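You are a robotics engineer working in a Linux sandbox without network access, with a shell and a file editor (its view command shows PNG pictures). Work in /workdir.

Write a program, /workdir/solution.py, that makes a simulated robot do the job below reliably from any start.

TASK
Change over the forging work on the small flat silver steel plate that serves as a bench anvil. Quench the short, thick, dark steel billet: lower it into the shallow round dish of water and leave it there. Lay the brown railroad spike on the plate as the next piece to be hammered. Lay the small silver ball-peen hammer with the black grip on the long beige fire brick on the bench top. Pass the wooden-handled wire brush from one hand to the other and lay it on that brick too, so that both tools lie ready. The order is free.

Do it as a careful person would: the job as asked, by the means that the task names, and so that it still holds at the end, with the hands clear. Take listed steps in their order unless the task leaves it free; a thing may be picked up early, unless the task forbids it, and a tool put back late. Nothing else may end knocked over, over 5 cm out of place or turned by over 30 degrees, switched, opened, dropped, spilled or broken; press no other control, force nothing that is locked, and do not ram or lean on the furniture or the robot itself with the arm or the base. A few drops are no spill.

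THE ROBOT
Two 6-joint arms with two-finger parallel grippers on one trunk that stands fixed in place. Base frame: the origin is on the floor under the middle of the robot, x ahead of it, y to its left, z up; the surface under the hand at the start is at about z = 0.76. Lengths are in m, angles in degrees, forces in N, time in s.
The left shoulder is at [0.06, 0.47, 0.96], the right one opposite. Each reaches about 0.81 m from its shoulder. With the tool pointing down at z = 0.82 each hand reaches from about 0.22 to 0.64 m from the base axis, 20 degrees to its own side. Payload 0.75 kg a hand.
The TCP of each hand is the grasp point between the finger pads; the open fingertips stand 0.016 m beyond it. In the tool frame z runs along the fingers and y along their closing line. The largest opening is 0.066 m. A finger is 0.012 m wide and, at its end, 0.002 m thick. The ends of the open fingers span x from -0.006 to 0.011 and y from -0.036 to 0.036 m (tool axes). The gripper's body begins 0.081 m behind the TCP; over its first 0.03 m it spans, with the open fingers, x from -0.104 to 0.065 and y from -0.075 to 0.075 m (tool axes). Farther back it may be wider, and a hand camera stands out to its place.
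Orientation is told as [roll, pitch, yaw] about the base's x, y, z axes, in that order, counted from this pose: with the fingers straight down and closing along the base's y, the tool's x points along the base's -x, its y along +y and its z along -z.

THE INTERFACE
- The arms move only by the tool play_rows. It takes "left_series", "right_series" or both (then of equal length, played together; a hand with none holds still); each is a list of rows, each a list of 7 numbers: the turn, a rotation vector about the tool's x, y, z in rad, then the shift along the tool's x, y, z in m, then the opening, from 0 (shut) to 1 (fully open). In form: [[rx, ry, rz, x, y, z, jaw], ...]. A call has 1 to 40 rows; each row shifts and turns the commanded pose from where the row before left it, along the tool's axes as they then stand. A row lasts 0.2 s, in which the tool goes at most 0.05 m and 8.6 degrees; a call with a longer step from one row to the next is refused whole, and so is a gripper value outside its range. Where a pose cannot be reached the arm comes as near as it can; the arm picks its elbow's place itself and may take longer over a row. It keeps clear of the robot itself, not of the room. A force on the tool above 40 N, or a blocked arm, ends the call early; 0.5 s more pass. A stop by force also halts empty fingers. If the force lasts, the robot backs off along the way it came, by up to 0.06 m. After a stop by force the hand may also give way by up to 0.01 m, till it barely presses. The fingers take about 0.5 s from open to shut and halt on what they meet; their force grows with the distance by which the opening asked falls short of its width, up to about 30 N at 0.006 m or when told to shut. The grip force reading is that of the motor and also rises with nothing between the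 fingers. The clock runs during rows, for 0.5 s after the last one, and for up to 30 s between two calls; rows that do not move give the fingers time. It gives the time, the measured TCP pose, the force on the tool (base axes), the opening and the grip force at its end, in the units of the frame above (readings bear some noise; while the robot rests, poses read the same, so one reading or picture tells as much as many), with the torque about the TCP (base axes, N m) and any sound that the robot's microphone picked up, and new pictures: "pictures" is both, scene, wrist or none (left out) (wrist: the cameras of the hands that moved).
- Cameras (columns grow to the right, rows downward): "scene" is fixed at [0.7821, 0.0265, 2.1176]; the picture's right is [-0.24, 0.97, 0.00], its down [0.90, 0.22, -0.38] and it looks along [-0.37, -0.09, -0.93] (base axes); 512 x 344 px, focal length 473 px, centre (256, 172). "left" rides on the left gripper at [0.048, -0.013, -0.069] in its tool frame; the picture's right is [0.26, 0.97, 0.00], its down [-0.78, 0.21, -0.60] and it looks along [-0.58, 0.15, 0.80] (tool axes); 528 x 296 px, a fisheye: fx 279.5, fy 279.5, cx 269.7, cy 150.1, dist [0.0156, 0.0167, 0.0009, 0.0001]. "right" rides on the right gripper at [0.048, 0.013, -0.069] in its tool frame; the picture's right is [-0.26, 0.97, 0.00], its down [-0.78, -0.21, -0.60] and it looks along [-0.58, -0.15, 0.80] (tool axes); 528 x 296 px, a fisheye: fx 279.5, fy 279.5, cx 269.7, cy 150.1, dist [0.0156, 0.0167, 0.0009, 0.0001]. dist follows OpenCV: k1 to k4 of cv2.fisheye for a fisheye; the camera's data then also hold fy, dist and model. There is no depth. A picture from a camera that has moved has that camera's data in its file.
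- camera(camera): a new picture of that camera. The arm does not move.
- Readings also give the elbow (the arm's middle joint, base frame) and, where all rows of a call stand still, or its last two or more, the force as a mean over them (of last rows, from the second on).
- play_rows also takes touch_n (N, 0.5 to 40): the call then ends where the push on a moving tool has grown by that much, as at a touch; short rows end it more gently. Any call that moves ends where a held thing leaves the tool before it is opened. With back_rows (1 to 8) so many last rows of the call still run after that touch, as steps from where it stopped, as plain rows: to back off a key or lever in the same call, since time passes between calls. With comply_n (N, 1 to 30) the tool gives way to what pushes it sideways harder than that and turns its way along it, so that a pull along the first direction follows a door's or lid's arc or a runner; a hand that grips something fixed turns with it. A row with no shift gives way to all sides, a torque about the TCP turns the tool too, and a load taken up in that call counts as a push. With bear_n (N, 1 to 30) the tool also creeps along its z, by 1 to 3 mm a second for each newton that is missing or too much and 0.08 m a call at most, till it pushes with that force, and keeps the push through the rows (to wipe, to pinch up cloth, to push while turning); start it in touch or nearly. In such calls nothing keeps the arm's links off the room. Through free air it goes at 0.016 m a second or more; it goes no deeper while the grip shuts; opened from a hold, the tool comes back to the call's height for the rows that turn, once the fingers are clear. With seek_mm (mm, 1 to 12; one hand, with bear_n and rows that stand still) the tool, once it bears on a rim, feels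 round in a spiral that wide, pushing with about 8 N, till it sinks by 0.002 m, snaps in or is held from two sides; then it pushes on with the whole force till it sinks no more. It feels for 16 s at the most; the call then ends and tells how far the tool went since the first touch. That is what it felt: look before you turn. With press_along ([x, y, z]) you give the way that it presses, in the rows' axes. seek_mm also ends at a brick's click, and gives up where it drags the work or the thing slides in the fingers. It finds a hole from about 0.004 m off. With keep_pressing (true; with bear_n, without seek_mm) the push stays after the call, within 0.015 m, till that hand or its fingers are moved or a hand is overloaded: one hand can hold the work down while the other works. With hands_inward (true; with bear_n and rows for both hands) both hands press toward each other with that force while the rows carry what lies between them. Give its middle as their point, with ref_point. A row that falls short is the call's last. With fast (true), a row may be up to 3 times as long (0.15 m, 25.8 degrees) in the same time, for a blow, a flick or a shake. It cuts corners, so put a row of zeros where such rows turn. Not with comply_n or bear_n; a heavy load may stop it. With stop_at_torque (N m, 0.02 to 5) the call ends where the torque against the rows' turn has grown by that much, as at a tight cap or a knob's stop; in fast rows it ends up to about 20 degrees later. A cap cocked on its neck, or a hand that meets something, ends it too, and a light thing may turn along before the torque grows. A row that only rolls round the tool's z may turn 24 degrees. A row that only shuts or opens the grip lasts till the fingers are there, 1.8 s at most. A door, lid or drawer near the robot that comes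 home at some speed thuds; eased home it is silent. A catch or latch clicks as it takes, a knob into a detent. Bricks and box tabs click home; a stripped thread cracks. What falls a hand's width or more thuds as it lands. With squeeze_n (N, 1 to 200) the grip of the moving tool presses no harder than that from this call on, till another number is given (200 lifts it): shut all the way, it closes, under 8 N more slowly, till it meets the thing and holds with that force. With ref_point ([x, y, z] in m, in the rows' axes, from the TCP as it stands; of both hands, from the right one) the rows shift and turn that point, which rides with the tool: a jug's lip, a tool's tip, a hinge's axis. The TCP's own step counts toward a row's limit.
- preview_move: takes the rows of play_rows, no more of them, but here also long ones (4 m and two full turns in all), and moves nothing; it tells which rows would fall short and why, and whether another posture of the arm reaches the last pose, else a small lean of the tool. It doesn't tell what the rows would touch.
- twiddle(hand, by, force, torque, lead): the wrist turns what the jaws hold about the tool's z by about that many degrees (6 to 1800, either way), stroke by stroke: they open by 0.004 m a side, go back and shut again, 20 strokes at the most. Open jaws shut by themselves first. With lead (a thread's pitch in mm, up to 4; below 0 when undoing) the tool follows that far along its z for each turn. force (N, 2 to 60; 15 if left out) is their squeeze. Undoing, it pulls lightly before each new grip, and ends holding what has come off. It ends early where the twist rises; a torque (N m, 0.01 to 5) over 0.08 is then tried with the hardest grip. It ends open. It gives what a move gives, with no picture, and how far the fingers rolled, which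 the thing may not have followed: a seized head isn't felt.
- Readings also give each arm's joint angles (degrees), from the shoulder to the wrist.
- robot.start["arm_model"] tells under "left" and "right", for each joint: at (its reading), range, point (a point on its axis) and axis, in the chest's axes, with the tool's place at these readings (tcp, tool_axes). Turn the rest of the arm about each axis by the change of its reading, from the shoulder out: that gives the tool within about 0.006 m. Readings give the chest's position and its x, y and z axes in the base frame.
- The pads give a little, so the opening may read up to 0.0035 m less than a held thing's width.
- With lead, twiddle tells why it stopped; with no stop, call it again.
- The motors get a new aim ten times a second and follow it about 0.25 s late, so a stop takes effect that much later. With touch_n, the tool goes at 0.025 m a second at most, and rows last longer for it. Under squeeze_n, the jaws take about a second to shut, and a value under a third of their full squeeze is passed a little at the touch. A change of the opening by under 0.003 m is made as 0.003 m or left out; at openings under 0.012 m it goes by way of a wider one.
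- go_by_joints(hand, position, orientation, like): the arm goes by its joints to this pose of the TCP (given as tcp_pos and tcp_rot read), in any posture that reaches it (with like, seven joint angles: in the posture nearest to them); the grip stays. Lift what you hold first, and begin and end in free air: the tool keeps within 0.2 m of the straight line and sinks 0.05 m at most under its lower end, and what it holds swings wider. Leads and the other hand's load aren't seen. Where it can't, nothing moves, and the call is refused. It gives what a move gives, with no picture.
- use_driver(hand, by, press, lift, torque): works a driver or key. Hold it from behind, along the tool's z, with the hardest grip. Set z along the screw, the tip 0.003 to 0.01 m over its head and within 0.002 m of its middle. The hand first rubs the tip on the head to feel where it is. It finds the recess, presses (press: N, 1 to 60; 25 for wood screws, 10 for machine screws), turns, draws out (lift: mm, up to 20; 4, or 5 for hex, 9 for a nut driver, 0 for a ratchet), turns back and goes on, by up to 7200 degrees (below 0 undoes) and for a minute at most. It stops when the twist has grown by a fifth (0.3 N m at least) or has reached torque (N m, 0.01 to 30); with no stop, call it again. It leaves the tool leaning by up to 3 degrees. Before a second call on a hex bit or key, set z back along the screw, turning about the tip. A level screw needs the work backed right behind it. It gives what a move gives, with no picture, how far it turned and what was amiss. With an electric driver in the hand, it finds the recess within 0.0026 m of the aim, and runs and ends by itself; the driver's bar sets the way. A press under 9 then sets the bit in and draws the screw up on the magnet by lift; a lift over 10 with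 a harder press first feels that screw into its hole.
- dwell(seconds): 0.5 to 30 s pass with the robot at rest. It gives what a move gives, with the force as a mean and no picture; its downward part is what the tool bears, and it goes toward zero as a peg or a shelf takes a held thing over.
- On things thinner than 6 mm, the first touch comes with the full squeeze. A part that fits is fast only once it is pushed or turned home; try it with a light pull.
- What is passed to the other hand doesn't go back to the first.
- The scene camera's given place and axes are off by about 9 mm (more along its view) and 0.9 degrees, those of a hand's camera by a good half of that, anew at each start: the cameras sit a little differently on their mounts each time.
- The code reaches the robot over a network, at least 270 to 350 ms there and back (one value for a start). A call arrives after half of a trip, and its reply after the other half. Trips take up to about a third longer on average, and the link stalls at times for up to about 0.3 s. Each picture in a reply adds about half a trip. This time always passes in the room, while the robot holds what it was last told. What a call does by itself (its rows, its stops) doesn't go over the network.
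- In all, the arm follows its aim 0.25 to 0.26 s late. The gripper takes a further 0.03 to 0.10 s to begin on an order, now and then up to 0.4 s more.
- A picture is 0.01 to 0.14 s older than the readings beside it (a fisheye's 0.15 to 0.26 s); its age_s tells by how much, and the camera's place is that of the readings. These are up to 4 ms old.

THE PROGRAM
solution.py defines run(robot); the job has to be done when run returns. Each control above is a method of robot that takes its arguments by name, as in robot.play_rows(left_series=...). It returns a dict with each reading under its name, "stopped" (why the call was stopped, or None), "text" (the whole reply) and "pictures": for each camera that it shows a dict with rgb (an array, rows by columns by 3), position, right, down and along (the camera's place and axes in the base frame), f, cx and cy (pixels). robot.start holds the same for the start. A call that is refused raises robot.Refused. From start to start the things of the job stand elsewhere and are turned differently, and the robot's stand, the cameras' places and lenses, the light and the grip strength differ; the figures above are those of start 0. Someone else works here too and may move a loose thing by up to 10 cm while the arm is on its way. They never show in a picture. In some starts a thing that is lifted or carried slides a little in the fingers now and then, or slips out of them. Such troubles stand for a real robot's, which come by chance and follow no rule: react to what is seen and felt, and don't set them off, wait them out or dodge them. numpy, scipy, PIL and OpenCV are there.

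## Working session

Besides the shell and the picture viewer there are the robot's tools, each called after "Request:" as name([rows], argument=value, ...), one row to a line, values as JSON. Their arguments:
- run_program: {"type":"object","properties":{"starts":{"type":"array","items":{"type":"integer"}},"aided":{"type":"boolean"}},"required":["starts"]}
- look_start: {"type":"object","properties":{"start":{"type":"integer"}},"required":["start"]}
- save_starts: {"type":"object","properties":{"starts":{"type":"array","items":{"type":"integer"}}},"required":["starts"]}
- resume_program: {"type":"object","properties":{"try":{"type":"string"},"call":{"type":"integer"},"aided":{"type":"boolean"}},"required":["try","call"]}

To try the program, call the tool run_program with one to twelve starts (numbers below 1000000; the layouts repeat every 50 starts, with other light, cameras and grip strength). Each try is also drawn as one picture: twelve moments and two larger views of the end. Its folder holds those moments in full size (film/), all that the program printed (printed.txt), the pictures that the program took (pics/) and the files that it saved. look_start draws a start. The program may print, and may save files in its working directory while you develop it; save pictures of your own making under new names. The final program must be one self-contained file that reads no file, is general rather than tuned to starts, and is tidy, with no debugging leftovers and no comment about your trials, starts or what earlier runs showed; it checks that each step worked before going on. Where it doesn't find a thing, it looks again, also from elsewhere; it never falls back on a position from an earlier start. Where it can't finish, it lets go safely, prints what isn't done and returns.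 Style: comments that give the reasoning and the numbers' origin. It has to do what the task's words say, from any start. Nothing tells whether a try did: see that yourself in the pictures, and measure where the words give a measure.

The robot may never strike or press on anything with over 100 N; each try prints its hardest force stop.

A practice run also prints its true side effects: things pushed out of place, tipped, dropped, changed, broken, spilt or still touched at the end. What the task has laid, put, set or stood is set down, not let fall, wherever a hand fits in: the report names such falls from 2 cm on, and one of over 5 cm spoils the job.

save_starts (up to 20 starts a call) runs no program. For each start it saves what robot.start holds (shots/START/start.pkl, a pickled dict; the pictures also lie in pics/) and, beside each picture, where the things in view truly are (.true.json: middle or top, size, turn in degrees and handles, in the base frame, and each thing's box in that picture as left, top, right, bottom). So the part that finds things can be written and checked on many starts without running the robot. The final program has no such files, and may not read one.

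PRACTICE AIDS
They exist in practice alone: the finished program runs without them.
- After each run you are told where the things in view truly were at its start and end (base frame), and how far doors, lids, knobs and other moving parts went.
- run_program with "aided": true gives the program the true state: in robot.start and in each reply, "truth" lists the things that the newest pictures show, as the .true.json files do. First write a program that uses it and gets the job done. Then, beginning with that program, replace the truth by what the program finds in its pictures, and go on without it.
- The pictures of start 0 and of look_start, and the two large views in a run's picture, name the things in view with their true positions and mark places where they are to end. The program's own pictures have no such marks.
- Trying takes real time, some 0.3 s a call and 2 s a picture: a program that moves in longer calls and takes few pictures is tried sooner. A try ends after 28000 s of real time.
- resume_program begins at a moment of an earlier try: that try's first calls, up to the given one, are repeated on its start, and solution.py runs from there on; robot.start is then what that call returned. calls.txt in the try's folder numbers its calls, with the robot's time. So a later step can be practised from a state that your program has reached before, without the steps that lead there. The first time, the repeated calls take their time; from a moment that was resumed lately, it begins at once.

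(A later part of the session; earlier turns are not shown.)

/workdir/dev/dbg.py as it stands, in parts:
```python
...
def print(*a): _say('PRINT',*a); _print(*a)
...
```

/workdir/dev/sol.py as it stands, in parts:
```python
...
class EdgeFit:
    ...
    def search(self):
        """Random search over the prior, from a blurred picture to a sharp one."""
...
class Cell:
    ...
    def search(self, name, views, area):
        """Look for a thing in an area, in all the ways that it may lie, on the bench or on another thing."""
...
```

```bash
cd /workdir; ls runs | tr '\n' ' '; echo; cut -c1-200 runs/016_start52/trace.txt | head -150
```

```text
012_start1 012_start12 012_start15 012_start2 012_start23 012_start35 012_start4 012_start5 012_start7 012_start9 013_start50 013_start52 013_start53 013_start56 013_start60 013_start66 013_start67 013_start70 013_start71 013_start75 013_start80 013_start87 014_start52 015_start66 016_start13 016_start17 016_start19 016_start23 016_start27 016_start31 016_start37 016_start52 016_start62 016_start66 016_start75 016_start80 
  2 t7 > survey
  3 t0   search brick (scene) True shape0 [538 -306 760 -23 -0 0] last 0.82
  3 t0   search dish (scene) True shape0 [418 222 760 0 -0 0] last 0.74
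  3 t0   search plate (scene) True shape0 [412 -26 760 90 -0 0] last 0.73
  3 t0   search hammer (scene) True shape0 [314 -338 760 90 0 0] last 0.22
  3 t0   search brush (scene) True shape0 [264 106 760 -90 0 0] last 0.13
  3 t0   search spike (scene) True shape0 [320 -24 760 -95 0 0] last 0.11
  3 t0   search billet (scene) True shape0 [410 -26 768 -90 0 0] last 0.21
  3 t0 > transfer hammer
  3 t0   best_pick hammer (left,right) <100> -> (0.522,right,[54 0 19 0 10 0],0.009)
 15 t0 > grasp right hammer [54 0 19 0 10 0]
 20 t46 > deliver right
 21 t50     held right hammer [317 -350 760 91 -0 -0] true [0.3, -0.351, 0.842] -89.0 89 [0.83, 0.854] w 0.0207
 22 t51     held right hammer [309 -357 832 91 -2 2] true [0.312, -0.345, 0.854] -90.0 91 [0.841, 0.868] w 0.0207
 23 t57     held right hammer [322 -351 845 90 -0 -0] true [0.541, -0.272, 0.862] 159.0 90 [0.848, 0.875] w 0.0207
 24 t0     held right hammer [533 -283 851 -21 0 1] true [0.541, -0.272, 0.862] 159.0 90 [0.848, 0.875] w 0.0207
 25 t0     held right hammer [533 -283 851 -21 0 1] true [0.541, -0.273, 0.862] 159.0 89 [0.848, 0.875] w 0.0207
 25 t0 > set_down right [530 -287 824 -21 -0 0] brick
 26 t60     held right hammer [533 -283 851 -21 0 1] true [0.542, -0.273, 0.861] 159.0 90 [0.847, 0.874] w 0.0207
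 27 t61     held right hammer [533 -284 850 -21 -0 1] true [0.54, -0.275, 0.855] 158.0 90 [0.842, 0.869] w 0.0207
 28 t63     held right hammer [532 -286 844 -22 0 0] true [0.542, -0.274, 0.834] 158.0 90 [0.822, 0.846] w 0.0207
 29 t65     held right hammer [534 -285 822 -22 1 1] true [0.544, -0.274, 0.834] 158.0 89 [0.822, 0.846] w 0.0207
 30 t67     held right hammer [536 -285 822 -21 1 1] true [0.544, -0.274, 0.835] 158.0 89 [0.824, 0.846] w 0.0207
 30 t67   land 0.844 -> -0.000879
 35 t79 > survey
 36 t0 > transfer brush
 36 t0   best_pass left right -> (2.28,left,[5 0 37 0 35 0],0.009)
 48 t0 > grasp left brush [5 0 37 0 35 0]
 53 t112 > hand_over left right
 54 t114     held left brush [267 99 760 -90 -0 -0] true [0.265, 0.106, 0.806] -90.0 1 [0.783, 0.829] w 0.0296
 55 t115     held left brush [265 104 786 -90 -2 -1] true [0.267, 0.101, 0.816] -89.0 0 [0.795, 0.837] w 0.0296
 56 t118     held left brush [266 99 795 -90 -0 -0] true [0.363, -0.039, 0.858] -90.0 2 [0.834, 0.882] w 0.0296
 57 t120     held left brush [362 -42 838 -90 1 1] true [0.363, -0.041, 0.843] -90.0 2 [0.819, 0.868] w 0.0296
 58 t121     held left brush [362 -45 823 -90 2 1] true [0.361, -0.036, 0.824] -90.0 0 [0.803, 0.844] w 0.0296
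 59 t125     held left brush [360 -40 804 -90 -0 -0] true [0.36, -0.036, 0.823] -90.0 0 [0.802, 0.843] w 0.0296
 60 t0     held left brush [360 -40 803 -90 -0 -0] true [0.36, -0.036, 0.823] -90.0 0 [0.802, 0.843] w 0.0296
 61 t0     held left brush [360 -40 803 -90 -0 -0] true [0.36, -0.036, 0.822] -90.0 0 [0.802, 0.843] w 0.0296
 61 t0   check_load [4 0 35 0 35 -0] [5 2 34 -0 39 -0]
 62 t130     held left brush [359 -37 804 -90 -4 -0] true [0.36, -0.036, 0.822] -90.0 0 [0.801, 0.843] w 0.0296
 63 t132     held left brush [359 -36 803 -90 -4 -0] true [0.36, -0.036, 0.821] -90.0 0 [0.801, 0.842] w 0.0296
 64 t133     held left brush [358 -37 803 -90 -4 -0] true [0.36, -0.036, 0.821] -90.0 0 [0.8, 0.842] w 0.0296
 65 t135     held left brush [358 -37 803 -90 -4 -0] true [0.36, -0.036, 0.821] -90.0 0 [0.8, 0.842] w 0.0296
 66 t137     held left brush [357 -37 802 -90 -4 -0] true [0.36, -0.036, 0.821] -90.0 0 [0.799, 0.842] w 0.0296
 67 t138     held left brush [357 -37 802 -90 -4 -0] true [0.36, -0.036, 0.82] -89.0 1 [0.798, 0.843] w 0.0296
 68 t140     held right brush [357 -36 802 -90 -4 -0] true [0.36, -0.037, 0.819] -89.0 1 [0.798, 0.841] w 0.0292
 69 t143     held right brush [357 -37 800 -90 -4 0] true [0.36, -0.037, 0.818] -89.0 1 [0.797, 0.84] w 0.0292
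 70 t147     held right brush [357 -37 799 -90 -4 0] true [0.36, -0.037, 0.817] -89.0 0 [0.797, 0.838] w 0.0292
 70 t147 > deliver right
 71 t150     held right brush [357 -37 799 -90 -4 0] true [0.356, -0.044, 0.874] -89.0 2 [0.85, 0.897] w 0.0292
 72 t151     held right brush [353 -44 855 -90 -2 -2] true [0.36, -0.036, 0.897] -89.0 0 [0.876, 0.917] w 0.0292
 73 t157     held right brush [359 -36 878 -89 -4 -0] true [0.558, -0.328, 0.861] 168.0 23 [0.79, 0.932] w 0.0292
 74 t0     held right brush [559 -341 874 160 -0 -1] true [0.558, -0.329, 0.861] 168.0 23 [0.79, 0.932] w 0.0299
 75 t0     held right brush [559 -341 874 160 -0 -1] true [0.558, -0.329, 0.861] 168.0 23 [0.79, 0.932] w 0.0299
 75 t0 > set_down right [556 -352 824 159 0 -0] brick
 76 t160     held right brush [559 -341 874 160 -0 -1] true [0.562, -0.331, 0.856] 167.0 22 [0.788, 0.924] w 0.0299
 77 t162     held right brush [562 -343 868 159 -1 -3] true [0.563, -0.346, 0.856] 163.0 7 [0.821, 0.891] w 0.0299
 78 t163     held right brush [556 -351 841 159 0 0] true [0.563, -0.348, 0.856] 163.0 7 [0.822, 0.891] w 0.0292
 79 t165     held right brush [556 -353 841 159 0 0] true [0.562, -0.35, 0.856] 163.0 7 [0.822, 0.891] w 0.0292
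 80 t167     held right brush [554 -355 840 159 0 1] true [0.566, -0.351, 0.859] 162.0 8 [0.824, 0.894] w 0.0292
 81 t168     held right brush [559 -353 824 158 -0 -0] true [0.569, -0.352, 0.858] 161.0 6 [0.824, 0.893] w 0.0292
 82 t170     held right brush [562 -353 822 158 -1 -1] true [0.569, -0.352, 0.858] 161.0 6 [0.824, 0.893] w 0.0292
 82 t170   land 0.862 -> -0.00325
 85 t178 > survey
 86 t0   still hammer (scene) False found -0.01 rival 0.15 share 1.00 [537 -286 824 -21 0 -0] [587 -363 824 -3 -0 -0]
 86 t0   still brush (scene) False found 0.03 rival 0.31 share 1.00 [563 -352 824 158 0 0] [546 -382 824 143 -0 0]
 86 t0   search hammer (scene) False last 0.24
 86 t0   search brush (scene) True shape0 [573 -410 796 134 27 0] last 0.42
 86 t0 > look_for hammer [537 -286 824 -21 0 -0]
 88 t0   search hammer (right) True shape0 [551 -328 824 -58 0 0] last 0.19
 88 t0 > look_for brush [579 -404 792 136 24 -22]
 90 t0   search brush (right) False last 0.18
 90 t0 > transfer brush
 90 t0   best_pick brush (right) <350> -> (inf,None,None,None)
 90 t0   best_pick brush (right) <173> -> (6.88,right,[37 0 37 180 20 0],0.005)
 92 t0   still brush (right) False found 0.22 rival 0.43 share 0.87 [579 -404 792 136 24 -22] [675 -463 754 141 22 -24]
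 93 t205 > survey
 94 t0   search brush (scene) True shape0 [563 -383 848 -32 0 0] last 0.28
 94 t0   best_pick brush (right) <350> -> (inf,None,None,None)
 94 t0   best_pick brush (right) <173> -> (0.287,right,[37 0 36 0 10 0],0.009)
 96 t0   still brush (right) True found 0.18 rival 0.18 share 0.73 [566 -384 846 -34 0 5] [552 -380 846 -34 0 5]
100 t0   still brush (right) False found 0.05 rival 0.08 share 0.46 [566 -384 846 -34 0 5] [531 -385 844 -34 0 5]
104 t231 > survey
105 t0   search brush (scene) True shape0 [585 -401 848 -35 0 0] last 0.28
105 t0   best_pick brush (right) <350> -> (inf,None,None,None)
105 t0   best_pick brush (right) <173> -> (0.431,right,[37 0 37 0 20 0],0.009)
107 t0   still brush (right) False found 0.13 rival 0.15 share 0.68 [587 -400 847 -34 2 3] [546 -372 846 -37 1 3]
108 t245 > survey
109 t0   search brush (scene) True shape0 [565 -391 836 -30 16 0] last 0.30
109 t0   best_pick brush (right) <350> -> (inf,None,None,None)
109 t0   best_pick brush (right) <173> -> (0.255,right,[37 0 36 0 10 0],0.009)
115 t0   still brush (right) False found 0.04 rival 0.07 share 0.50 [569 -390 835 -30 16 5] [657 -449 866 -24 17 3]
118 t270 > survey
119 t0   search brush (scene) True shape0 [565 -391 837 -30 17 0] last 0.28
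119 t0   best_pick brush (right) <350> -> (inf,None,None,None)
119 t0   best_pick brush (right) <172> -> (0.254,right,[37 0 36 0 10 0],0.009)
121 t0   still brush (right) True found 0.17 rival 0.17 share 0.76 [570 -391 836 -29 17 5] [577 -397 839 -35 16 6]
126 t288 > grasp right brush [37 0 36 0 10 0]
131 t296 PRINT Trouble: the fingers haven't closed on the brush.
134 t305 > survey
135 t0   search brush (scene) True shape0 [579 -400 848 -35 0 0] last 0.31
135 t0 > transfer brush
135 t0   best_pick brush (right) <350> -> (inf,None,None,None)
135 t0   best_pick brush (right) <172> -> (0.373,right,[37 0 36 0 10 0],0.009)
137 t0   still brush (right) False found 0.14 rival 0.17 share 0.73 [578 -398 847 -34 1 1] [547 -380 847 -34 1 1]
138 t320 > survey
139 t0   search brush (scene) True shape0 [567 -396 836 -30 16 0] last 0.33
139 t0   best_pick brush (right) <350> -> (inf,None,None,None)
139 t0   best_pick brush (right) <172> -> (0.248,right,[37 0 36 0 10 0],0.009)
141 t0   still brush (right) True found 0.18 rival 0.18 share 0.76 [568 -394 835 -29 16 2] [577 -402 838 -32 15 3]
145 t0   still brush (right) False found 0.03 rival 0.06 share 0.46 [568 -394 835 -29 16 2] [661 -454 865 -22 16 -0]
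148 t344 > survey
149 t0   search brush (scene) True shape0 [578 -401 848 -35 0 0] last 0.31
149 t0   best_pick brush (right) <350> -> (inf,None,None,None)
149 t0   best_pick brush (right) <172> -> (0.391,right,[37 0 36 0 10 0],0.009)
151 t0   still brush (right) False found 0.14 rival 0.16 share 0.73 [578 -398 847 -34 1 1] [547 -380 847 -34 1 1]
152 t358 > survey
153 t0   search brush (scene) True shape0 [578 -401 848 -35 0 0] last 0.31
153 t0   best_pick brush (right) <350> -> (inf,None,None,None)
153 t0   best_pick brush (right) <172> -> (0.427,right,[37 0 37 0 20 0],0.009)
155 t0   still brush (right) True found 0.14 rival 0.16 share 0.71 [584 -403 848 -34 -0 2] [542 -376 848 -34 -0 2]
159 t0   still brush (right) False found 0.02 rival 0.04 share 0.52 [584 -403 848 -34 -0 2] [610 -437 847 -44 -1 2]
162 t382 > survey
163 t0   search brush (scene) True shape0 [551 -390 823 142 1 0] last 0.32
163 t0   best_pick brush (right) <350> -> (inf,None,None,None)
163 t0   best_pick brush (right) <172> -> (0.406,right,[37 0 36 180 10 0],0.009)
165 t0   still brush (right) True found 0.19 rival 0.20 share 0.87 [552 -389 823 143 1 -0] [505 -316 825 125 1 0]
169 t0   still brush (right) False found 0.10 rival 0.12 share 0.79 [552 -389 823 143 1 -0] [572 -417 823 148 1 -0]
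173 t407 > survey
174 t0 PRINT Trouble: the brush doesn't lie still.
174 t0 > survey
175 t0 > transfer brush
175 t0   best_pick brush (right) <350> -> (inf,None,None,None)
175 t0   best_pick brush (right) <172> -> (0.406,right,[37 0 36 180 10 0],0.009)
177 t0   still brush (right) True found 0.18 rival 0.18 share 0.87 [553 -389 823 143 1 -0] [639 -450 821 143 1 -0]
181 t0   still brush (right) False found 0.11 rival 0.15 share 0.77 [553 -389 823 143 1 -0] [610 -440 822 148 1 -0]
184 t429 > survey
185 t0   best_pick brush (right) <350> -> (inf,None,None,None)
185 t0   best_pick brush (right) <172> -> (0.406,right,[37 0 36 180 10 0],0.009)
187 t0   still brush (right) True found 0.18 rival 0.19 share 0.87 [552 -389 823 143 1 -0] [500 -307 825 125 1 0]
190 t442 > grasp right brush [37 0 36 180 10 0]
192 t446 PRINT Trouble: the fingers haven't closed on the brush.
197 t458 > survey
198 t0 > transfer brush
198 t0   best_pick brush (right) <350> -> (inf,None,None,None)
198 t0   best_pick brush (right) <172> -> (0.406,right,[37 0 36 180 10 0],0.009)
200 t0   still brush (right) True found 0.17 rival 0.19 share 0.84 [551 -394 823 142 1 -0] [468 -338 826 145 1 -0]
204 t0   still brush (right) False found 0.14 rival 0.17 share 0.77 [551 -394 823 142 1 -0] [556 -413 823 145 1 -0]
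207 t480 > survey
208 t0   best_pick brush (right) <350> -> (inf,None,None,None)
208 t0   best_pick brush (right) <172> -> (0.407,right,[37 0 36 180 10 0],0.009)
```

View /workdir/runs/016_start52/film.png

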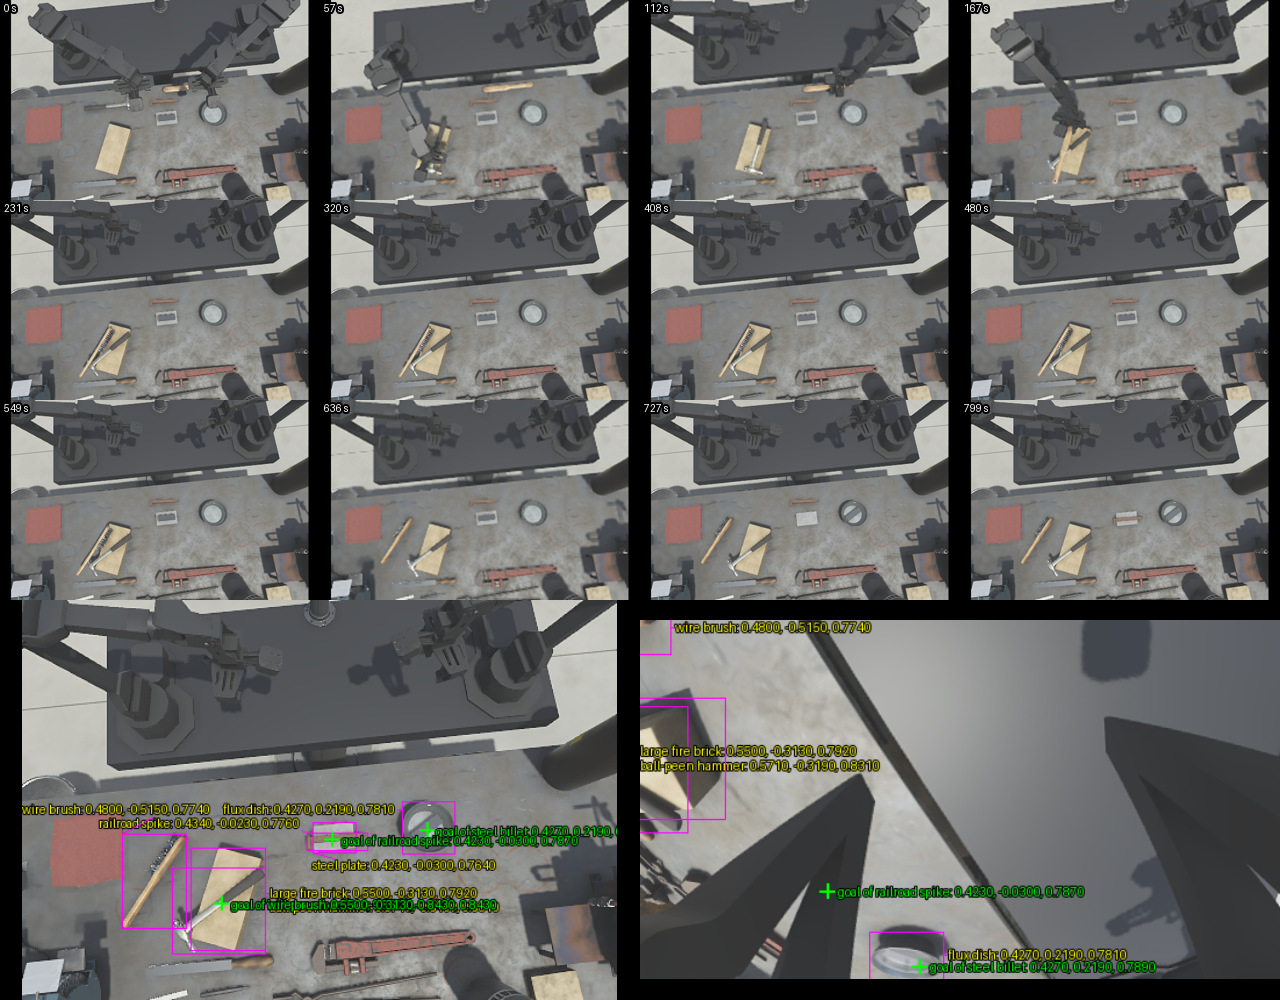

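```bash
cd /workdir; for r in 016_start62 016_start19 016_start31; do echo == $r; grep -n -B7 -A3 "slipped" runs/$r/trace.txt | cut -c1-200; done; grep -l slipped runs/*/printed.txt
```

```text
== 016_start62
26- 31 t72 > survey
27- 32 t0 > transfer brush
28- 32 t0   best_pass left right -> (5.66,left,[5 0 37 0 35 0],0.009)
29- 46 t0 > grasp left brush [5 0 37 0 35 0]
30- 49 t106 > hand_over left right
31- 50 t109 STOP stopped in row 7 (left hand): the held thing left the tool; the commanded pose is now the measured one
32- 50 t109     held left brush [315 306 760 -40 -0 -0] true [0.312, 0.328, 0.774] -42.0 83 [0.757, 0.792] w 0.0293
33: 50 t109 PRINT Trouble: the brush has slipped out of the left hand.
34- 53 t116 > survey
35- 54 t0   search brush (scene) True shape0 [324 338 760 -40 0 0] last 0.13
36- 54 t0 > transfer brush
== 016_start19
30- 48 t0   still brush (left) False found 0.32 rival 0.38 share 0.64 [269 97 760 -89 -0 -0] [271 75 760 -89 -0 -0]
31- 51 t111 > survey
32- 52 t0   best_pass left right -> (0.941,left,[5 0 37 0 35 0],0.009)
33- 57 t122 > grasp left brush [5 0 37 0 35 0]
34- 59 t126 > hand_over left right
35- 60 t128 STOP stopped in row 5 (left hand): the held thing left the tool; the commanded pose is now the measured one
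36- 60 t128     held left brush [270 97 760 -89 -0 -0] true [0.269, 0.097, 0.78] -90.0 0 [0.76, 0.8] w 0.0275
37: 60 t128 PRINT Trouble: the brush has slipped out of the left hand.
38- 63 t136 > survey
39- 64 t0   search brush (scene) True shape0 [266 96 760 -88 0 0] last 0.15
40- 64 t0 > transfer brush
== 016_start31
25- 30 t70 > survey
26- 31 t0 > transfer brush
27- 31 t0   best_pass left right -> (2.09,left,[100 0 37 180 35 0],0.009)
28- 43 t0 > grasp left brush [100 0 37 180 35 0]
29- 48 t104 > hand_over left right
30- 49 t107 STOP stopped in row 6 (left hand): the held thing left the tool; the commanded pose is now the measured one
31- 49 t107     held left brush [256 53 760 89 -0 0] true [0.253, 0.064, 0.78] 90.0 0 [0.76, 0.8] w 0.0293
32: 49 t107 PRINT Trouble: the brush has slipped out of the left hand.
33- 52 t114 > survey
34- 53 t0   search brush (scene) True shape0 [254 64 760 90 0 0] last 0.16
35- 53 t0 > transfer brush
runs/012_start4/printed.txt
runs/016_start19/printed.txt
runs/016_start31/printed.txt
runs/016_start62/printed.txt
```

View /workdir/runs/016_start62/film.png

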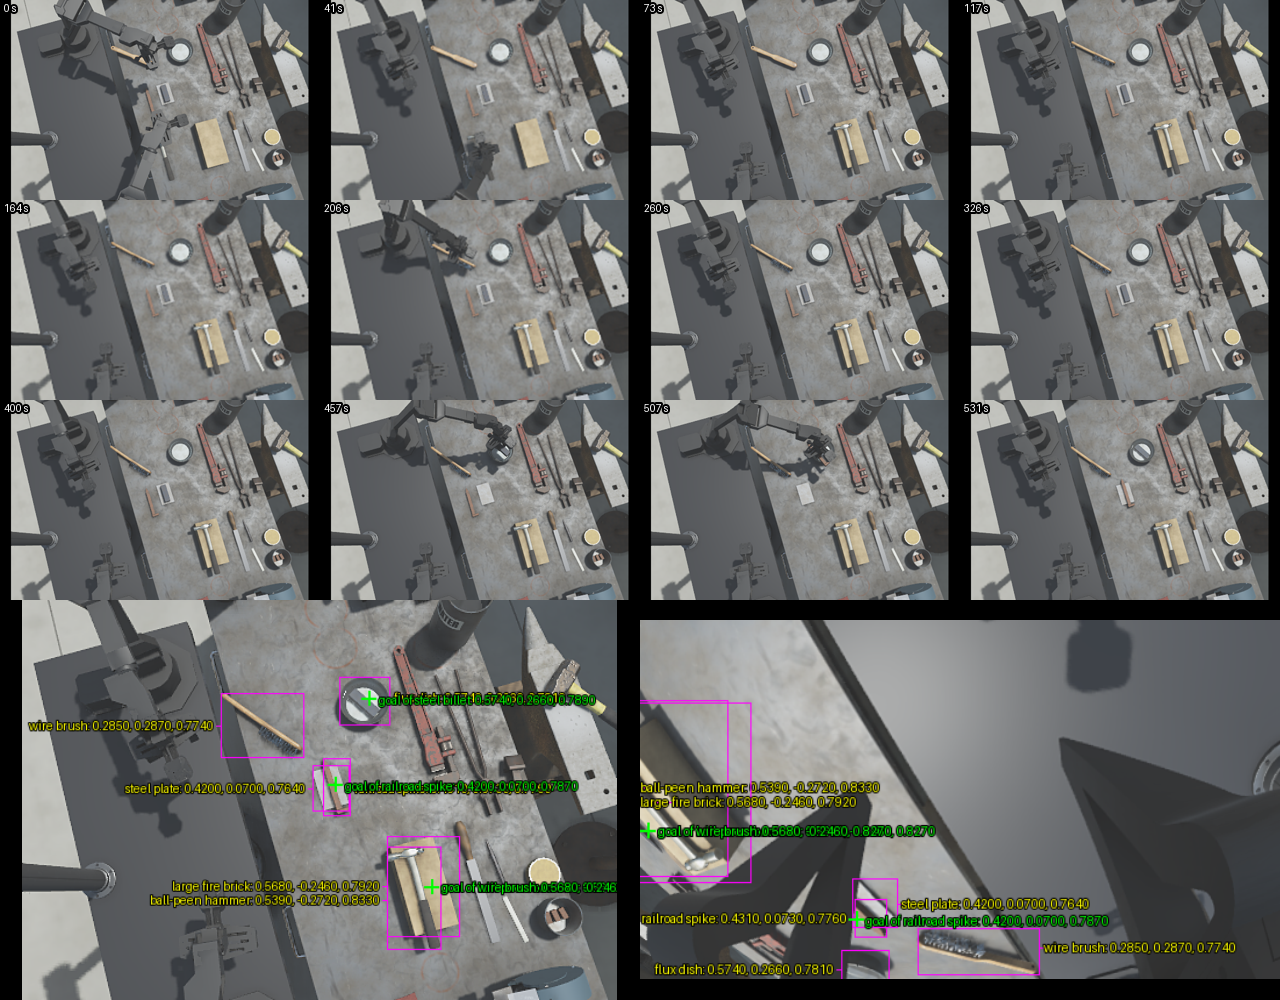

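```bash
cd /workdir/dev; cat t_slide.py; echo ----; cat t_slip.py; echo ---; cat mkexp.py; cat build.py
```

```text
from common import *
import re
for d in sorted(glob.glob('../runs/'+sys.argv[1]+'*')):
    L=load(d); tr=open(d+'/trace.txt').read().split('\n'); out={}; key=None
    rows=[l for l in tr if '    held ' in l or ' grasp ' in l]
    n=0
    for a,b in zip(rows,rows[1:]):
        if ' grasp ' in a: n+=1; continue
        if ' grasp ' in b: continue
        w=a.split(); i=int(w[0]); name=w[4]
        if int(b.split()[0])!=i+1: continue
        est=np.array(re.search(r'\[(.*?)\]',b).group(1).split(),float)   # estimate after call i
        t={x['name']:x for x in L[i][1]['truth']}[NAMES[name]]; P=tpose([t],name)
        ax=np.array([np.cos(est[3]*DEG),np.sin(est[3]*DEG)])
        dxy=P[:2]*1000-est[:2]; zmid=np.mean(t['foot_top_z'])*1000-SHAPES[name][0].top*500+(1.5 if name=='hammer' else 0)
        out.setdefault((n,name,w[3]),[]).append((dxy@ax,zmid-est[2],(t['foot_top_z'][1]-t['foot_top_z'][0])*1000-SHAPES[name][0].top*1000))
    for k,v in out.items():
        v=np.array(v); print(d[-7:],k[1],k[2][0],'du',np.round(v[:,0]).astype(int).tolist()[::2],'dz',np.round(v[:,1]).astype(int).tolist()[::2],'ext',int(v[:,2].max()))
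----
from replay import *
import re
ims=[];lab=[]
for d in sorted(glob.glob('../runs/'+sys.argv[1]+'*')):
    L=load(d); tr=open(d+'/trace.txt').read().split('\n'); line=d[-7:]; seen=set()
    for l in tr:
        m=re.search(r'seems_moved (brick|dish|plate) ',l)
        if not m: continue
        i=int(l.split()[0]); c=cell_at(L,i-1); a=[a for a in c.arms if a.load][0]; n=a.load.name
        if n in seen: continue
        seen.add(n)
        vs=[view_at(L,k,c,True)[1] for k in (i-1,i)]
        P=a.load_pose(); T=tpose(L[i][1]['truth'],n); du=to_local(P,T[:3])[0]
        H=m.group(1); TH=tpose(L[i][1]['truth'],H)
        if TH is not None: du-=(TH-c.map[H])[:2]@axes_of(P)[:2,0]
        line+=f' | {n} {du*1000:3.0f}:'
        for V in (vs[:1],vs):
            f,q=sweep(V,a.load.shape,P,(-.03,-.002),(.03,.002),0); line+=f' {relative(P,q)[0]*1000:3.0f} ({f/c.share_shown(V,a.load.shape,q):.2f})'
        if len(sys.argv)>2 and n==sys.argv[2]: ims.append(overlay(c,vs[0],1,names=['x'],poses=[(a.load.shape,P,(0,255,0))])); lab.append(d[-7:])
    print(line)
if ims: sheet(ims[:9],'a.png',cols=3,scale=.8,labels=lab)
---
"""mkexp.py RUN body.py : solution.py = geometry + the arm model of that run + an experiment."""
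import sys,pickle
L=pickle.load(open('../runs/'+sys.argv[1]+'/log.pkl','rb')); s=L[0][1]
import json
m={'arm_model':json.loads(json.dumps(s['arm_model'],default=lambda a:a.tolist())),'chest position':list(map(float,s['chest position']))}
head=open('parts/p1_geometry.py').read()+'\nMODEL='+repr(m)+'''
np.set_printoptions(legacy="1.25",precision=1,suppress=True,linewidth=220)
class X:
    def __init__(s,robot,h='left'):
        s.robot,s.h,s.ch,s.r=robot,h,Chain(MODEL,h),robot.start; s.sync(); s.show('start')
    def sync(s): s.q=s.ch.read(s.r); s.cmd=s.ch.forward(s.q)[:2]
    def show(s,tag):
        r,h=s.r,s.h; q=s.ch.read(r); at,ax,P,D=s.ch.forward(q); J=np.c_[np.cross(D,at-P),D].T
        F=np.array(r[h+'_wrist_force']); t=J.T@np.r_[F,r[h+'_ft_torque']]
        print(tag,r['t'],'q',np.degrees(q[1:3]),'err',np.degrees((q-s.q)[1:3]),'z',round(at[2]*1000),'|F|',round(np.linalg.norm(F)),'tau',t[1:3],(r['stopped'] or '')[:18])
    def joints(s,tag,steps,wait=2,**k):
        """steps: list of (shoulder, elbow) changes in degrees, one row each; the tool keeps its axes."""
        rows=[]; tcp,tool=s.cmd
        for a,b in steps:
            q=s.q.copy(); q[1]+=a*DEG; q[2]+=b*DEG
            w=s.ch.forward(q)[2][4]; p=w+s.ch.hand_length*tool[:,2]+ (tcp-s.ch.forward(s.q)[2][4]-s.ch.hand_length*tool[:,2])
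            rows.append([0,0,0,*((p-tcp)@tool).tolist(),0]); tcp=p; s.q=s.ch.inverse(tcp,tool)
        s.cmd=tcp,tool; s.go(tag,rows,wait,**k)
    def shift(s,tag,steps,wait=2,**k):
        rows=[]; tcp,tool=s.cmd; b=s.ch.bearing(tcp)
        for rad,z in steps:
            d=np.array([rad*np.cos(b),rad*np.sin(b),z])*MM; rows.append([0,0,0,*(d@tool).tolist(),0]); tcp=tcp+d
        s.cmd=tcp,tool; s.q=s.ch.inverse(tcp,tool); s.go(tag,rows,wait,**k)
    def go(s,tag,rows,wait,**k):
        s.r=s.robot.play_rows(**{s.h+'_series':rows+[[0]*7]*wait},**k); s.show(tag)
        if s.r['stopped']: s.sync()
'''
open('/workdir/solution.py','w').write(head+open(sys.argv[2]).read())
import glob,sys
def text(): return ''.join(open(f).read() for f in sorted(glob.glob('/workdir/dev/parts/p*.py')))
if __name__=='__main__':
    open('/workdir/dev/sol.py','w').write(text())
    open('/workdir/solution.py','w').write(text()+''.join(open(f).read() for f in sys.argv[1:]))
```

```bash
cd /workdir/dev; cat > t_held.py <<'E'
import sys,re,glob,numpy as np
# per carry: true tilt history, from the traces
for f in sorted(glob.glob('../runs/01[2-9]*/trace.txt')+glob.glob('../runs/0[2-9]*/trace.txt')):
    if len(sys.argv)>1 and not any(a in f for a in sys.argv[1:]): continue
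    cur=None; out=[]
    for l in open(f):
        m=re.search(r'held (\w+) (\w+) \[(.*?)\] true \[(.*?)\] (\S+) (\S+) \[(.*?)\] w (\S+)',l)
        if m:
            key=(m[1],m[2]); ft=[float(v) for v in m[7].split(',')]
            if key!=cur: out.append([key,[],float(m[8])]); cur=key
            out[-1][1].append(round((ft[1]-ft[0])*1000))
    print(f.split('/')[2],' | '.join(f'{k[0][0]}{k[1][:3]} w{w*1000:.1f} h{min(h)}-{max(h)}' for k,h,w in out))
E
python3 t_held.py
```

```text
012_start1 rham w20.8 h25-34 | lbru w29.3 h41-54 | rbru w29.3 h43-62 | lbil w27.7 h23-28 | lspi w15.6 h17-25
012_start12 rham w20.8 h24-36 | lbru w29.4 h43-71 | rbru w29.4 h61-76 | lbil w27.8 h22-25 | lspi w15.7 h16-22
012_start15 rham w20.4 h24-31 | lbru w29.4 h41-49 | rbru w29.1 h40-52 | rbil w27.6 h23-27 | rspi w15.6 h16-24
012_start2 rham w20.6 h23-27 | lbru w28.3 h41-52 | rbru w29.0 h40-49 | lbil w27.6 h22-27 | rspi w15.7 h17-22
012_start23 rham w20.9 h24-33 | lbru w28.5 h43-54 | rbru w29.0 h40-54 | rbil w27.6 h22-24 | lbil w27.6 h23-27 | rspi w15.6 h16-24
012_start35 rham w20.7 h24-36 | lbru w29.2 h40-44 | rbru w29.6 h40-66 | lbil w27.8 h23-30 | lspi w15.5 h16-22
012_start4 rham w20.6 h23-32 | lbru w29.4 h44-181 | rbru w29.6 h41-121 | lbil w27.8 h23-28 | lspi w15.7 h19-24
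012_start5 rham w20.9 h23-32 | lbru w29.3 h44-54 | rbru w29.3 h44-56 | lbil w27.8 h22-28 | rspi w15.7 h18-24
012_start7 rham w20.7 h25-38 | lbru w29.3 h42-46 | rbru w29.3 h41-54 | lbil w27.7 h23-28 | lspi w15.6 h17-29
012_start9 rham w20.7 h23-32 | lbru w29.4 h41-51 | rbru w29.3 h40-60 | lbil w27.7 h23-28 | lspi w15.6 h17-27
013_start50 rham w24.3 h25-33 | lbru w29.2 h40-47 | rbru w27.8 h40-48 | rbil w27.8 h22-27 | rspi w15.7 h16-22
013_start52 rham w20.7 h22-27 | lbru w29.6 h41-47 | rbru w29.2 h40-75 | lbil w27.9 h22-36 | rspi w15.6 h16-25
013_start53 rham w21.1 h25-32 | lbru w29.6 h40-42 | rbru w29.2 h40-51 | lbil w27.8 h22-29 | lspi w15.5 h16-25
013_start56 rham w20.7 h26-32 | lbru w29.2 h45-62 | rbru w29.3 h41-62 | lbil w27.7 h22-28 | lspi w15.6 h16-22
013_start60 rham w20.8 h24-30 | lbru w29.4 h44-56 | rbru w29.2 h40-64 | lbil w27.7 h22-28 | lspi w15.5 h16-25
013_start66 rham w20.3 h24-28 | lbru w28.5 h41-52 | rbru w28.9 h40-55 | lbil w27.7 h22-48 | rspi w15.6 h16-22
013_start67 rham w20.7 h22-30 | lbru w29.2 h41-59 | rbru w29.6 h40-62 | lbil w27.8 h22-30 | rspi w15.5 h16-22
013_start70 rham w20.7 h25-31 | lbru w29.2 h45-53 | rbru w29.2 h40-55 | lbil w27.8 h22-30 | lspi w15.5 h16-27
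013_start71 rham w20.5 h22-33 | lbru w29.0 h40-53 | rbru w28.1 h43-58 | lbil w27.7 h22-31 | lspi w15.7 h16-26
013_start75 rham w20.5 h23-26 | lbru w29.3 h40-49 | rbru w29.3 h40-59 | lbil w27.7 h22-43 | rspi w15.6 h16-22
013_start80 rham w20.8 h23-26 | lbru w29.4 h40-45 | rbru w28.3 h40-52 | lbil w27.7 h22-35 | rspi w15.7 h16-21
013_start87 rham w20.9 h24-28 | lbru w29.3 h41-46 | rbru w26.9 h41-54 | rbil w27.6 h22-28 | lbil w27.6 h22-27 | rspi w15.6 h16-26
016_start13 rham w20.9 h25-32 | lbru w28.3 h45-58 | rbru w29.3 h40-59 | rbil w27.7 h22-28 | lbil w27.7 h22-27 | rspi w15.5 h16-25
016_start17 rham w20.8 h22-34 | lbru w29.3 h42-45 | rbru w29.3 h40-64 | rbil w27.7 h22-28 | lbil w27.7 h22-27 | rspi w15.6 h17-25
016_start19 rham w20.5 h21-31 | lbru w27.5 h40-54 | rbru w29.0 h40-52 | rbil w27.8 h22-27 | lbil w27.8 h23-42 | rspi w15.5 h16-22
016_start23 rham w20.9 h24-34 | lbru w29.4 h42-47 | rbru w29.0 h40-56 | rbil w27.6 h22-27 | lbil w27.6 h23-43 | rspi w15.6 h16-22
016_start27 rham w21.1 h23-29 | lbru w29.3 h41-47 | rbru w29.3 h40-75 | lbil w27.7 h22-38 | lspi w15.6 h16-25
016_start31 rham w20.7 h24-33 | lbru w29.3 h40-49 | rbru w29.3 h40-56 | rbil w27.7 h22-27 | lbil w27.7 h22-26 | rspi w15.6 h16-25
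016_start37 rham w20.7 h24-28 | lbru w29.3 h41-45 | rbru w27.9 h41-69 | rbil w27.7 h22-27 | lbil w27.7 h23-27 | rspi w15.5 h19-30
016_start52 rham w20.7 h22-27 | lbru w29.6 h41-49 | rbru w29.2 h41-142 | rbil w27.9 h22-26 | lbil w27.9 h22-29 | rspi w15.6 h16-28
016_start62 rham w20.9 h25-39 | lbru w29.3 h35-35 | lbil w27.8 h22-27 | lspi w15.7 h16-27
016_start66 rham w20.7 h23-29 | lbru w28.9 h42-53 | rbru w29.3 h43-52 | rbil w27.7 h22-28 | lbil w27.7 h22-27 | rspi w15.6 h16-24
016_start75 rham w20.5 h25-28 | lbru w29.3 h40-48 | rbru w28.9 h40-48 | rbil w27.7 h22-26 | lbil w27.7 h22-27 | rspi w15.6 h16-24
016_start80 rham w20.6 h23-27 | lbru w29.3 h40-45 | rbru w28.6 h40-60 | rbil w27.7 h22-28 | lbil w27.7 h22-29 | rspi w15.7 h16-22
```

```bash
cd /workdir/dev; cat exp_rig.py | head -70; sed -n 40,56p ../runs/016_start62/calls.txt | cut -c1-200; grep -n "brush" ../runs/012_start4/trace.txt | cut -c1-170 | head -70
```

```text
import pickle
np.set_printoptions(suppress=True, linewidth=200, precision=1)
NAMES={'brick':'large fire brick','dish':'flux dish','plate':'steel plate','billet':'steel billet','brush':'wire brush','spike':'railroad spike','hammer':'ball-peen hammer'}
def tget(T,n):
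    for t in T or []:
        if t['name']==NAMES[n]: return t
def tpose(T,n):
    t=tget(T,n)
    if t is None: return None
    a=np.radians(t['yaw']); p=np.array(t['centre'][:2]); v=np.array([-np.sin(a),np.cos(a)])
    if n=='spike': p=p-0.0073*v
    if n=='hammer': p=p+0.0125*v; a+=np.pi
    return np.r_[p,a]
PARK={'left':np.array([0.09,0.22,1.02,-80*DEG,0]),'right':np.array([0.09,-0.22,1.02,80*DEG,0])}
class Rig:
    def __init__(s,robot,M=None):
        s.robot=robot; s.reply=robot.start; s.log=[('start',robot.start)]; s.M=M or Map(robot.start)
        s.cmd={h:read_pose(s.reply,h) for h in HANDS}; s.jaw={h:1. for h in HANDS}; s.lead={h:np.zeros(6) for h in HANDS}
        s.goal={h:s.where(h) for h in HANDS}
    def q(s,h): return s.M.chains[h].read(s.reply)
    def where(s,h):
        p,R=s.M.tool_pose(h,s.q(h)); r,pp,y=Rotation.from_matrix(R*[-1,1,-1]).as_euler('xyz'); return np.r_[p,y,-pp]
    def unwrap(s,h,P):
        P=np.array(P,float); b=s.M.chains[h].bearing(P); P[3]=b+wrap(P[3]-b); return P
    def solve(s,h,P): return s.M.chains[h].inverse(P[:3]-s.M[h,'shift'],tool_axes(*P[3:]))
    def reading(s,h,P):
        q=s.solve(h,P); p,R,_,_=s.M.chains[h].forward(q-s.M[h,'joints']); return p,R
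    def miss(s,h):
        p,R=s.M.tool_pose(h,s.q(h)); G=s.goal[h]; return np.r_[G[:3]-p,turn_between(R,tool_axes(*G[3:]))]
    def move(s,h,*way,step=.035,ang=7,hold=2,tag='',quiet=False,**kw):
        rows=[]; p0,R0=s.cmd[h]; A=s.unwrap(h,s.goal[h])
        for B in way:
            B=s.unwrap(h,B); n=max(1,int(np.ceil(max(np.linalg.norm((B-A)[:3])/step,np.linalg.norm((B-A)[3:])/(ang*DEG)))))
            for P in np.linspace(A,B,n+1)[1:]:
                p,R=s.reading(h,P); p=p+s.lead[h][:3]; R=turn(s.lead[h][3:])@R
                rv=Rotation.from_matrix(R0.T@R).as_rotvec(); m=int(max(np.linalg.norm(p-p0)/.048,np.linalg.norm(rv)/(8.4*DEG)))+1; d=(p-p0)/m
                for _ in range(m):
                    rows.append([*map(float,rv/m),*map(float,R0.T@d),float(s.jaw[h])]); R0=R0@turn(rv/m)
                p0=p
            A=B
        rows+=[[0]*6+[float(s.jaw[h])]]*hold
        s.cmd[h]=p0,R0; s.goal[h]=A
        for i in range(0,len(rows),40):
            s.reply=s.robot.play_rows(**{h+'_series':rows[i:i+40]},**kw); s.log.append((tag,s.reply))
            if s.reply['stopped']:
                print('STOP',s.reply['stopped'])
                s.cmd[h]=read_pose(s.reply,h) if "row's line" not in s.reply['stopped'] else (np.r_[p0[:2],s.reply[h+'_tcp_pos'][2]],R0); s.goal[h]=s.where(h); s.lead[h]*=0; break
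        if not quiet: s.tell(h,tag)
        return s.reply
    def tell(s,h,tag):
        e=-s.miss(h); r=s.reply
        print(f"{len(s.log)-1} {tag} {h[0]} t{r['t']} el{np.degrees(s.q(h)[2]):.0f} err",e[:3]*1000,np.degrees(e[3:]),'lead',s.lead[h][:3]*1000,'F',r[h+'_wrist_force'],'T',r[h+'_ft_torque'],'w',r[h+'_grip_width'],r[h+'_grasp_force'])
    def settle(s,h,n=2,tag='settle',**kw):
        for i in range(n):
            s.lead[h]+=s.miss(h); s.move(h,s.goal[h],tag=tag,**(kw if i==n-1 else {}))
    def grip(s,h,w,tag='grip',**kw):
        s.jaw[h]=w/FULL_OPEN; s.reply=s.robot.play_rows(**{h+'_series':[[0]*6+[float(s.jaw[h])]]*3},**kw); s.log.append((tag,s.reply)); s.tell(h,tag)
    def save(s): pickle.dump(s.log,open('log.pkl','wb')); pickle.dump((s.M.x,s.M.cov),open('x.pkl','wb'))
    def look(s,c):
        M=s.M; v=M.view(s.reply,c); N=list(M.base); f=M.fit(v,N); good=[n for n in N if f.share[n]>.2 and f.support[n]>.4]; M.keep(f,good)
    def survey(s):
        M=s.M
        for h in HANDS: M.fit_mount(s.reply,h)
        s.move('left',PARK['left'],quiet=True,hold=0); s.move('right',PARK['right'],quiet=True,pictures='both'); s.T=T=s.reply['truth']
        v=M.view(s.reply,'scene')
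        for n,sh in SHAPES.items():
            t=tpose(T,n); b=BENCH_Z+(0.008 if n=='billet' else 0); M.put(n,v.sweep(sh,b,t[:2]-.03,t[:2]+.03)[0][1:],b,v)
        s.look('scene')
40 90.9 s camera
41 93.7 s play_rows
42 95.4 s play_rows
43 97.1 s play_rows
44 98.6 s play_rows
45 100.0 s play_rows
46 100.4 s camera
47 102.9 s play_rows
48 104.4 s play_rows
49 106.1 s play_rows
50 108.9 s play_rows
51 110.6 s play_rows
52 113.1 s play_rows
53 116.4 s play_rows
54 116.8 s camera
55 123.3 s play_rows
56 123.7 s camera
6:  3 t0   search brush (scene) True shape0 [334 148 760 82 0 0] last 0.17
36: 47 t0 > transfer brush
38: 59 t0   seems_moved brush True [(147, 0.0)]
40: 63 t0   still brush (left) False found 0.59 share 1.00 [309 146 760 84 0 0] [369 78 760 90 0 0]
41: 63 t0   search brush (left) True shape0 [369 78 760 90 0 0] last 0.55
43: 69 t0   seems_moved brush False [(149, 0.52)]
44: 69 t0 > grasp left brush [100 0 37 180 35 0]
46: 72 t142     held left brush [371 79 760 90 -0 0] true [0.366, 0.081, 0.799] 90.0 2 [0.777, 0.821] w 0.0294
47: 73 t144     held left brush [365 85 778 90 2 2] true [0.368, 0.076, 0.819] 89.0 1 [0.797, 0.841] w 0.0294
49: 74 t147     held left brush [369 80 798 90 0 0] true [0.41, -0.031, 0.783] 90.0 13 [0.733, 0.833] w 0.0294
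50: 74 t147 PRINT Trouble: the brush has slipped out of the left hand.
53: 78 t0   search brush (scene) True shape0 [400 -56 760 95 0 0] last 0.29
54: 78 t0 > transfer brush
56: 80 t0   still brush (left) False found 0.49 share 0.84 [401 -58 760 95 0 0] [399 -28 760 92 0 0]
57: 80 t0   search brush (left) True shape0 [399 -28 760 92 0 0] last 0.22
60: 84 t0   still brush (left) False found 0.48 share 1.00 [399 -45 760 93 0 0] [401 -61 760 92 0 0]
61: 84 t0   search brush (left) True shape0 [401 -59 760 92 0 0] last 0.20
63: 91 t0   seems_moved brush True [(146, 0.17)]
65: 99 t0 > grasp left brush [100 0 37 180 35 0]
67:102 t198     held left brush [400 -51 760 93 0 -0] true [0.396, -0.032, 0.827] 92.0 33 [0.736, 0.917] w 0.0253
68:103 t199     held left brush [394 -43 839 93 3 2] true [0.404, -0.039, 0.859] 94.0 32 [0.772, 0.946] w 0.0252
69:104 t202     held left brush [402 -49 872 93 0 0] true [0.399, -0.13, 0.882] 92.0 31 [0.796, 0.967] w 0.0252
70:105 t204     held left brush [395 -140 896 90 -1 -2] true [0.4, -0.138, 0.812] 91.0 27 [0.734, 0.89] w 0.0252
71:106 t206     held left brush [396 -146 821 90 -2 -2] true [0.396, -0.14, 0.795] 91.0 19 [0.733, 0.857] w 0.0252
72:107 t210     held left brush [391 -139 787 90 0 -0] true [0.396, -0.14, 0.795] 91.0 19 [0.733, 0.856] w 0.0252
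73:108 t0     held left brush [392 -139 787 90 0 -0] true [0.396, -0.14, 0.795] 91.0 19 [0.733, 0.856] w 0.0252
74:109 t0     held left brush [392 -139 787 90 0 -0] true [0.396, -0.14, 0.795] 91.0 19 [0.733, 0.856] w 0.0252
76:110 t215     held left brush [394 -126 782 91 14 0] true [0.396, -0.14, 0.794] 91.0 18 [0.733, 0.855] w 0.0252
77:111 t216     held left brush [394 -125 781 91 14 0] true [0.396, -0.14, 0.794] 91.0 18 [0.733, 0.855] w 0.0252
78:112 t219     held left brush [394 -125 781 91 14 0] true [0.395, -0.14, 0.794] 90.0 18 [0.733, 0.855] w 0.0252
79:113 t220     held left brush [394 -126 782 91 14 0] true [0.395, -0.14, 0.794] 90.0 18 [0.733, 0.854] w 0.0252
80:114 t222     held left brush [393 -125 780 91 14 1] true [0.398, -0.139, 0.793] 91.0 18 [0.733, 0.854] w 0.0252
81:115 t223     held right brush [394 -125 780 91 14 1] true [0.398, -0.139, 0.793] 91.0 18 [0.733, 0.854] w 0.0296
82:116 t226     held right brush [394 -125 779 91 14 1] true [0.398, -0.14, 0.793] 91.0 18 [0.733, 0.853] w 0.0296
83:117 t230     held right brush [394 -125 779 91 14 1] true [0.398, -0.14, 0.793] 91.0 18 [0.733, 0.852] w 0.0296
85:118 t234     held right brush [394 -125 778 91 14 1] true [0.395, -0.143, 0.885] 90.0 13 [0.836, 0.934] w 0.0296
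86:119 t235     held right brush [390 -129 871 90 13 3] true [0.399, -0.14, 0.907] 91.0 14 [0.855, 0.959] w 0.0295
87:120 t241     held right brush [395 -126 894 91 14 0] true [0.546, -0.277, 0.925] -9.0 1 [0.902, 0.948] w 0.0295
88:121 t0     held right brush [549 -276 909 -10 1 1] true [0.546, -0.277, 0.925] -9.0 1 [0.902, 0.949] w 0.0295
89:122 t0     held right brush [549 -276 909 -10 1 1] true [0.546, -0.277, 0.925] -9.0 1 [0.902, 0.949] w 0.0295
92:123 t244     held right brush [549 -276 909 -10 1 1] true [0.481, -0.316, 0.915] -11.0 0 [0.895, 0.936] w 0.0295
93:124 t0     held right brush [484 -315 900 -12 0 1] true [0.481, -0.317, 0.915] -11.0 0 [0.895, 0.936] w 0.0295
95:125 t247     held right brush [484 -315 900 -12 0 1] true [0.546, -0.278, 0.902] -10.0 2 [0.878, 0.925] w 0.0295
96:126 t0     held right brush [549 -277 886 -10 1 2] true [0.546, -0.278, 0.902] -10.0 2 [0.878, 0.925] w 0.0295
97:127 t0     held right brush [549 -277 886 -10 1 2] true [0.546, -0.278, 0.902] -10.0 2 [0.878, 0.925] w 0.0295
99:128 t250     held right brush [549 -277 886 -10 1 2] true [0.548, -0.277, 0.88] -10.0 2 [0.856, 0.905] w 0.0295
100:129 t252     held right brush [552 -275 864 -10 2 2] true [0.543, -0.279, 0.86] -9.0 1 [0.839, 0.881] w 0.0295
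101:130 t254     held right brush [546 -277 844 -10 0 0] true [0.544, -0.278, 0.844] -9.0 1 [0.823, 0.865] w 0.0295
102:131 t256     held right brush [547 -277 828 -10 0 -0] true [0.544, -0.278, 0.844] -10.0 1 [0.823, 0.865] w 0.0295
```

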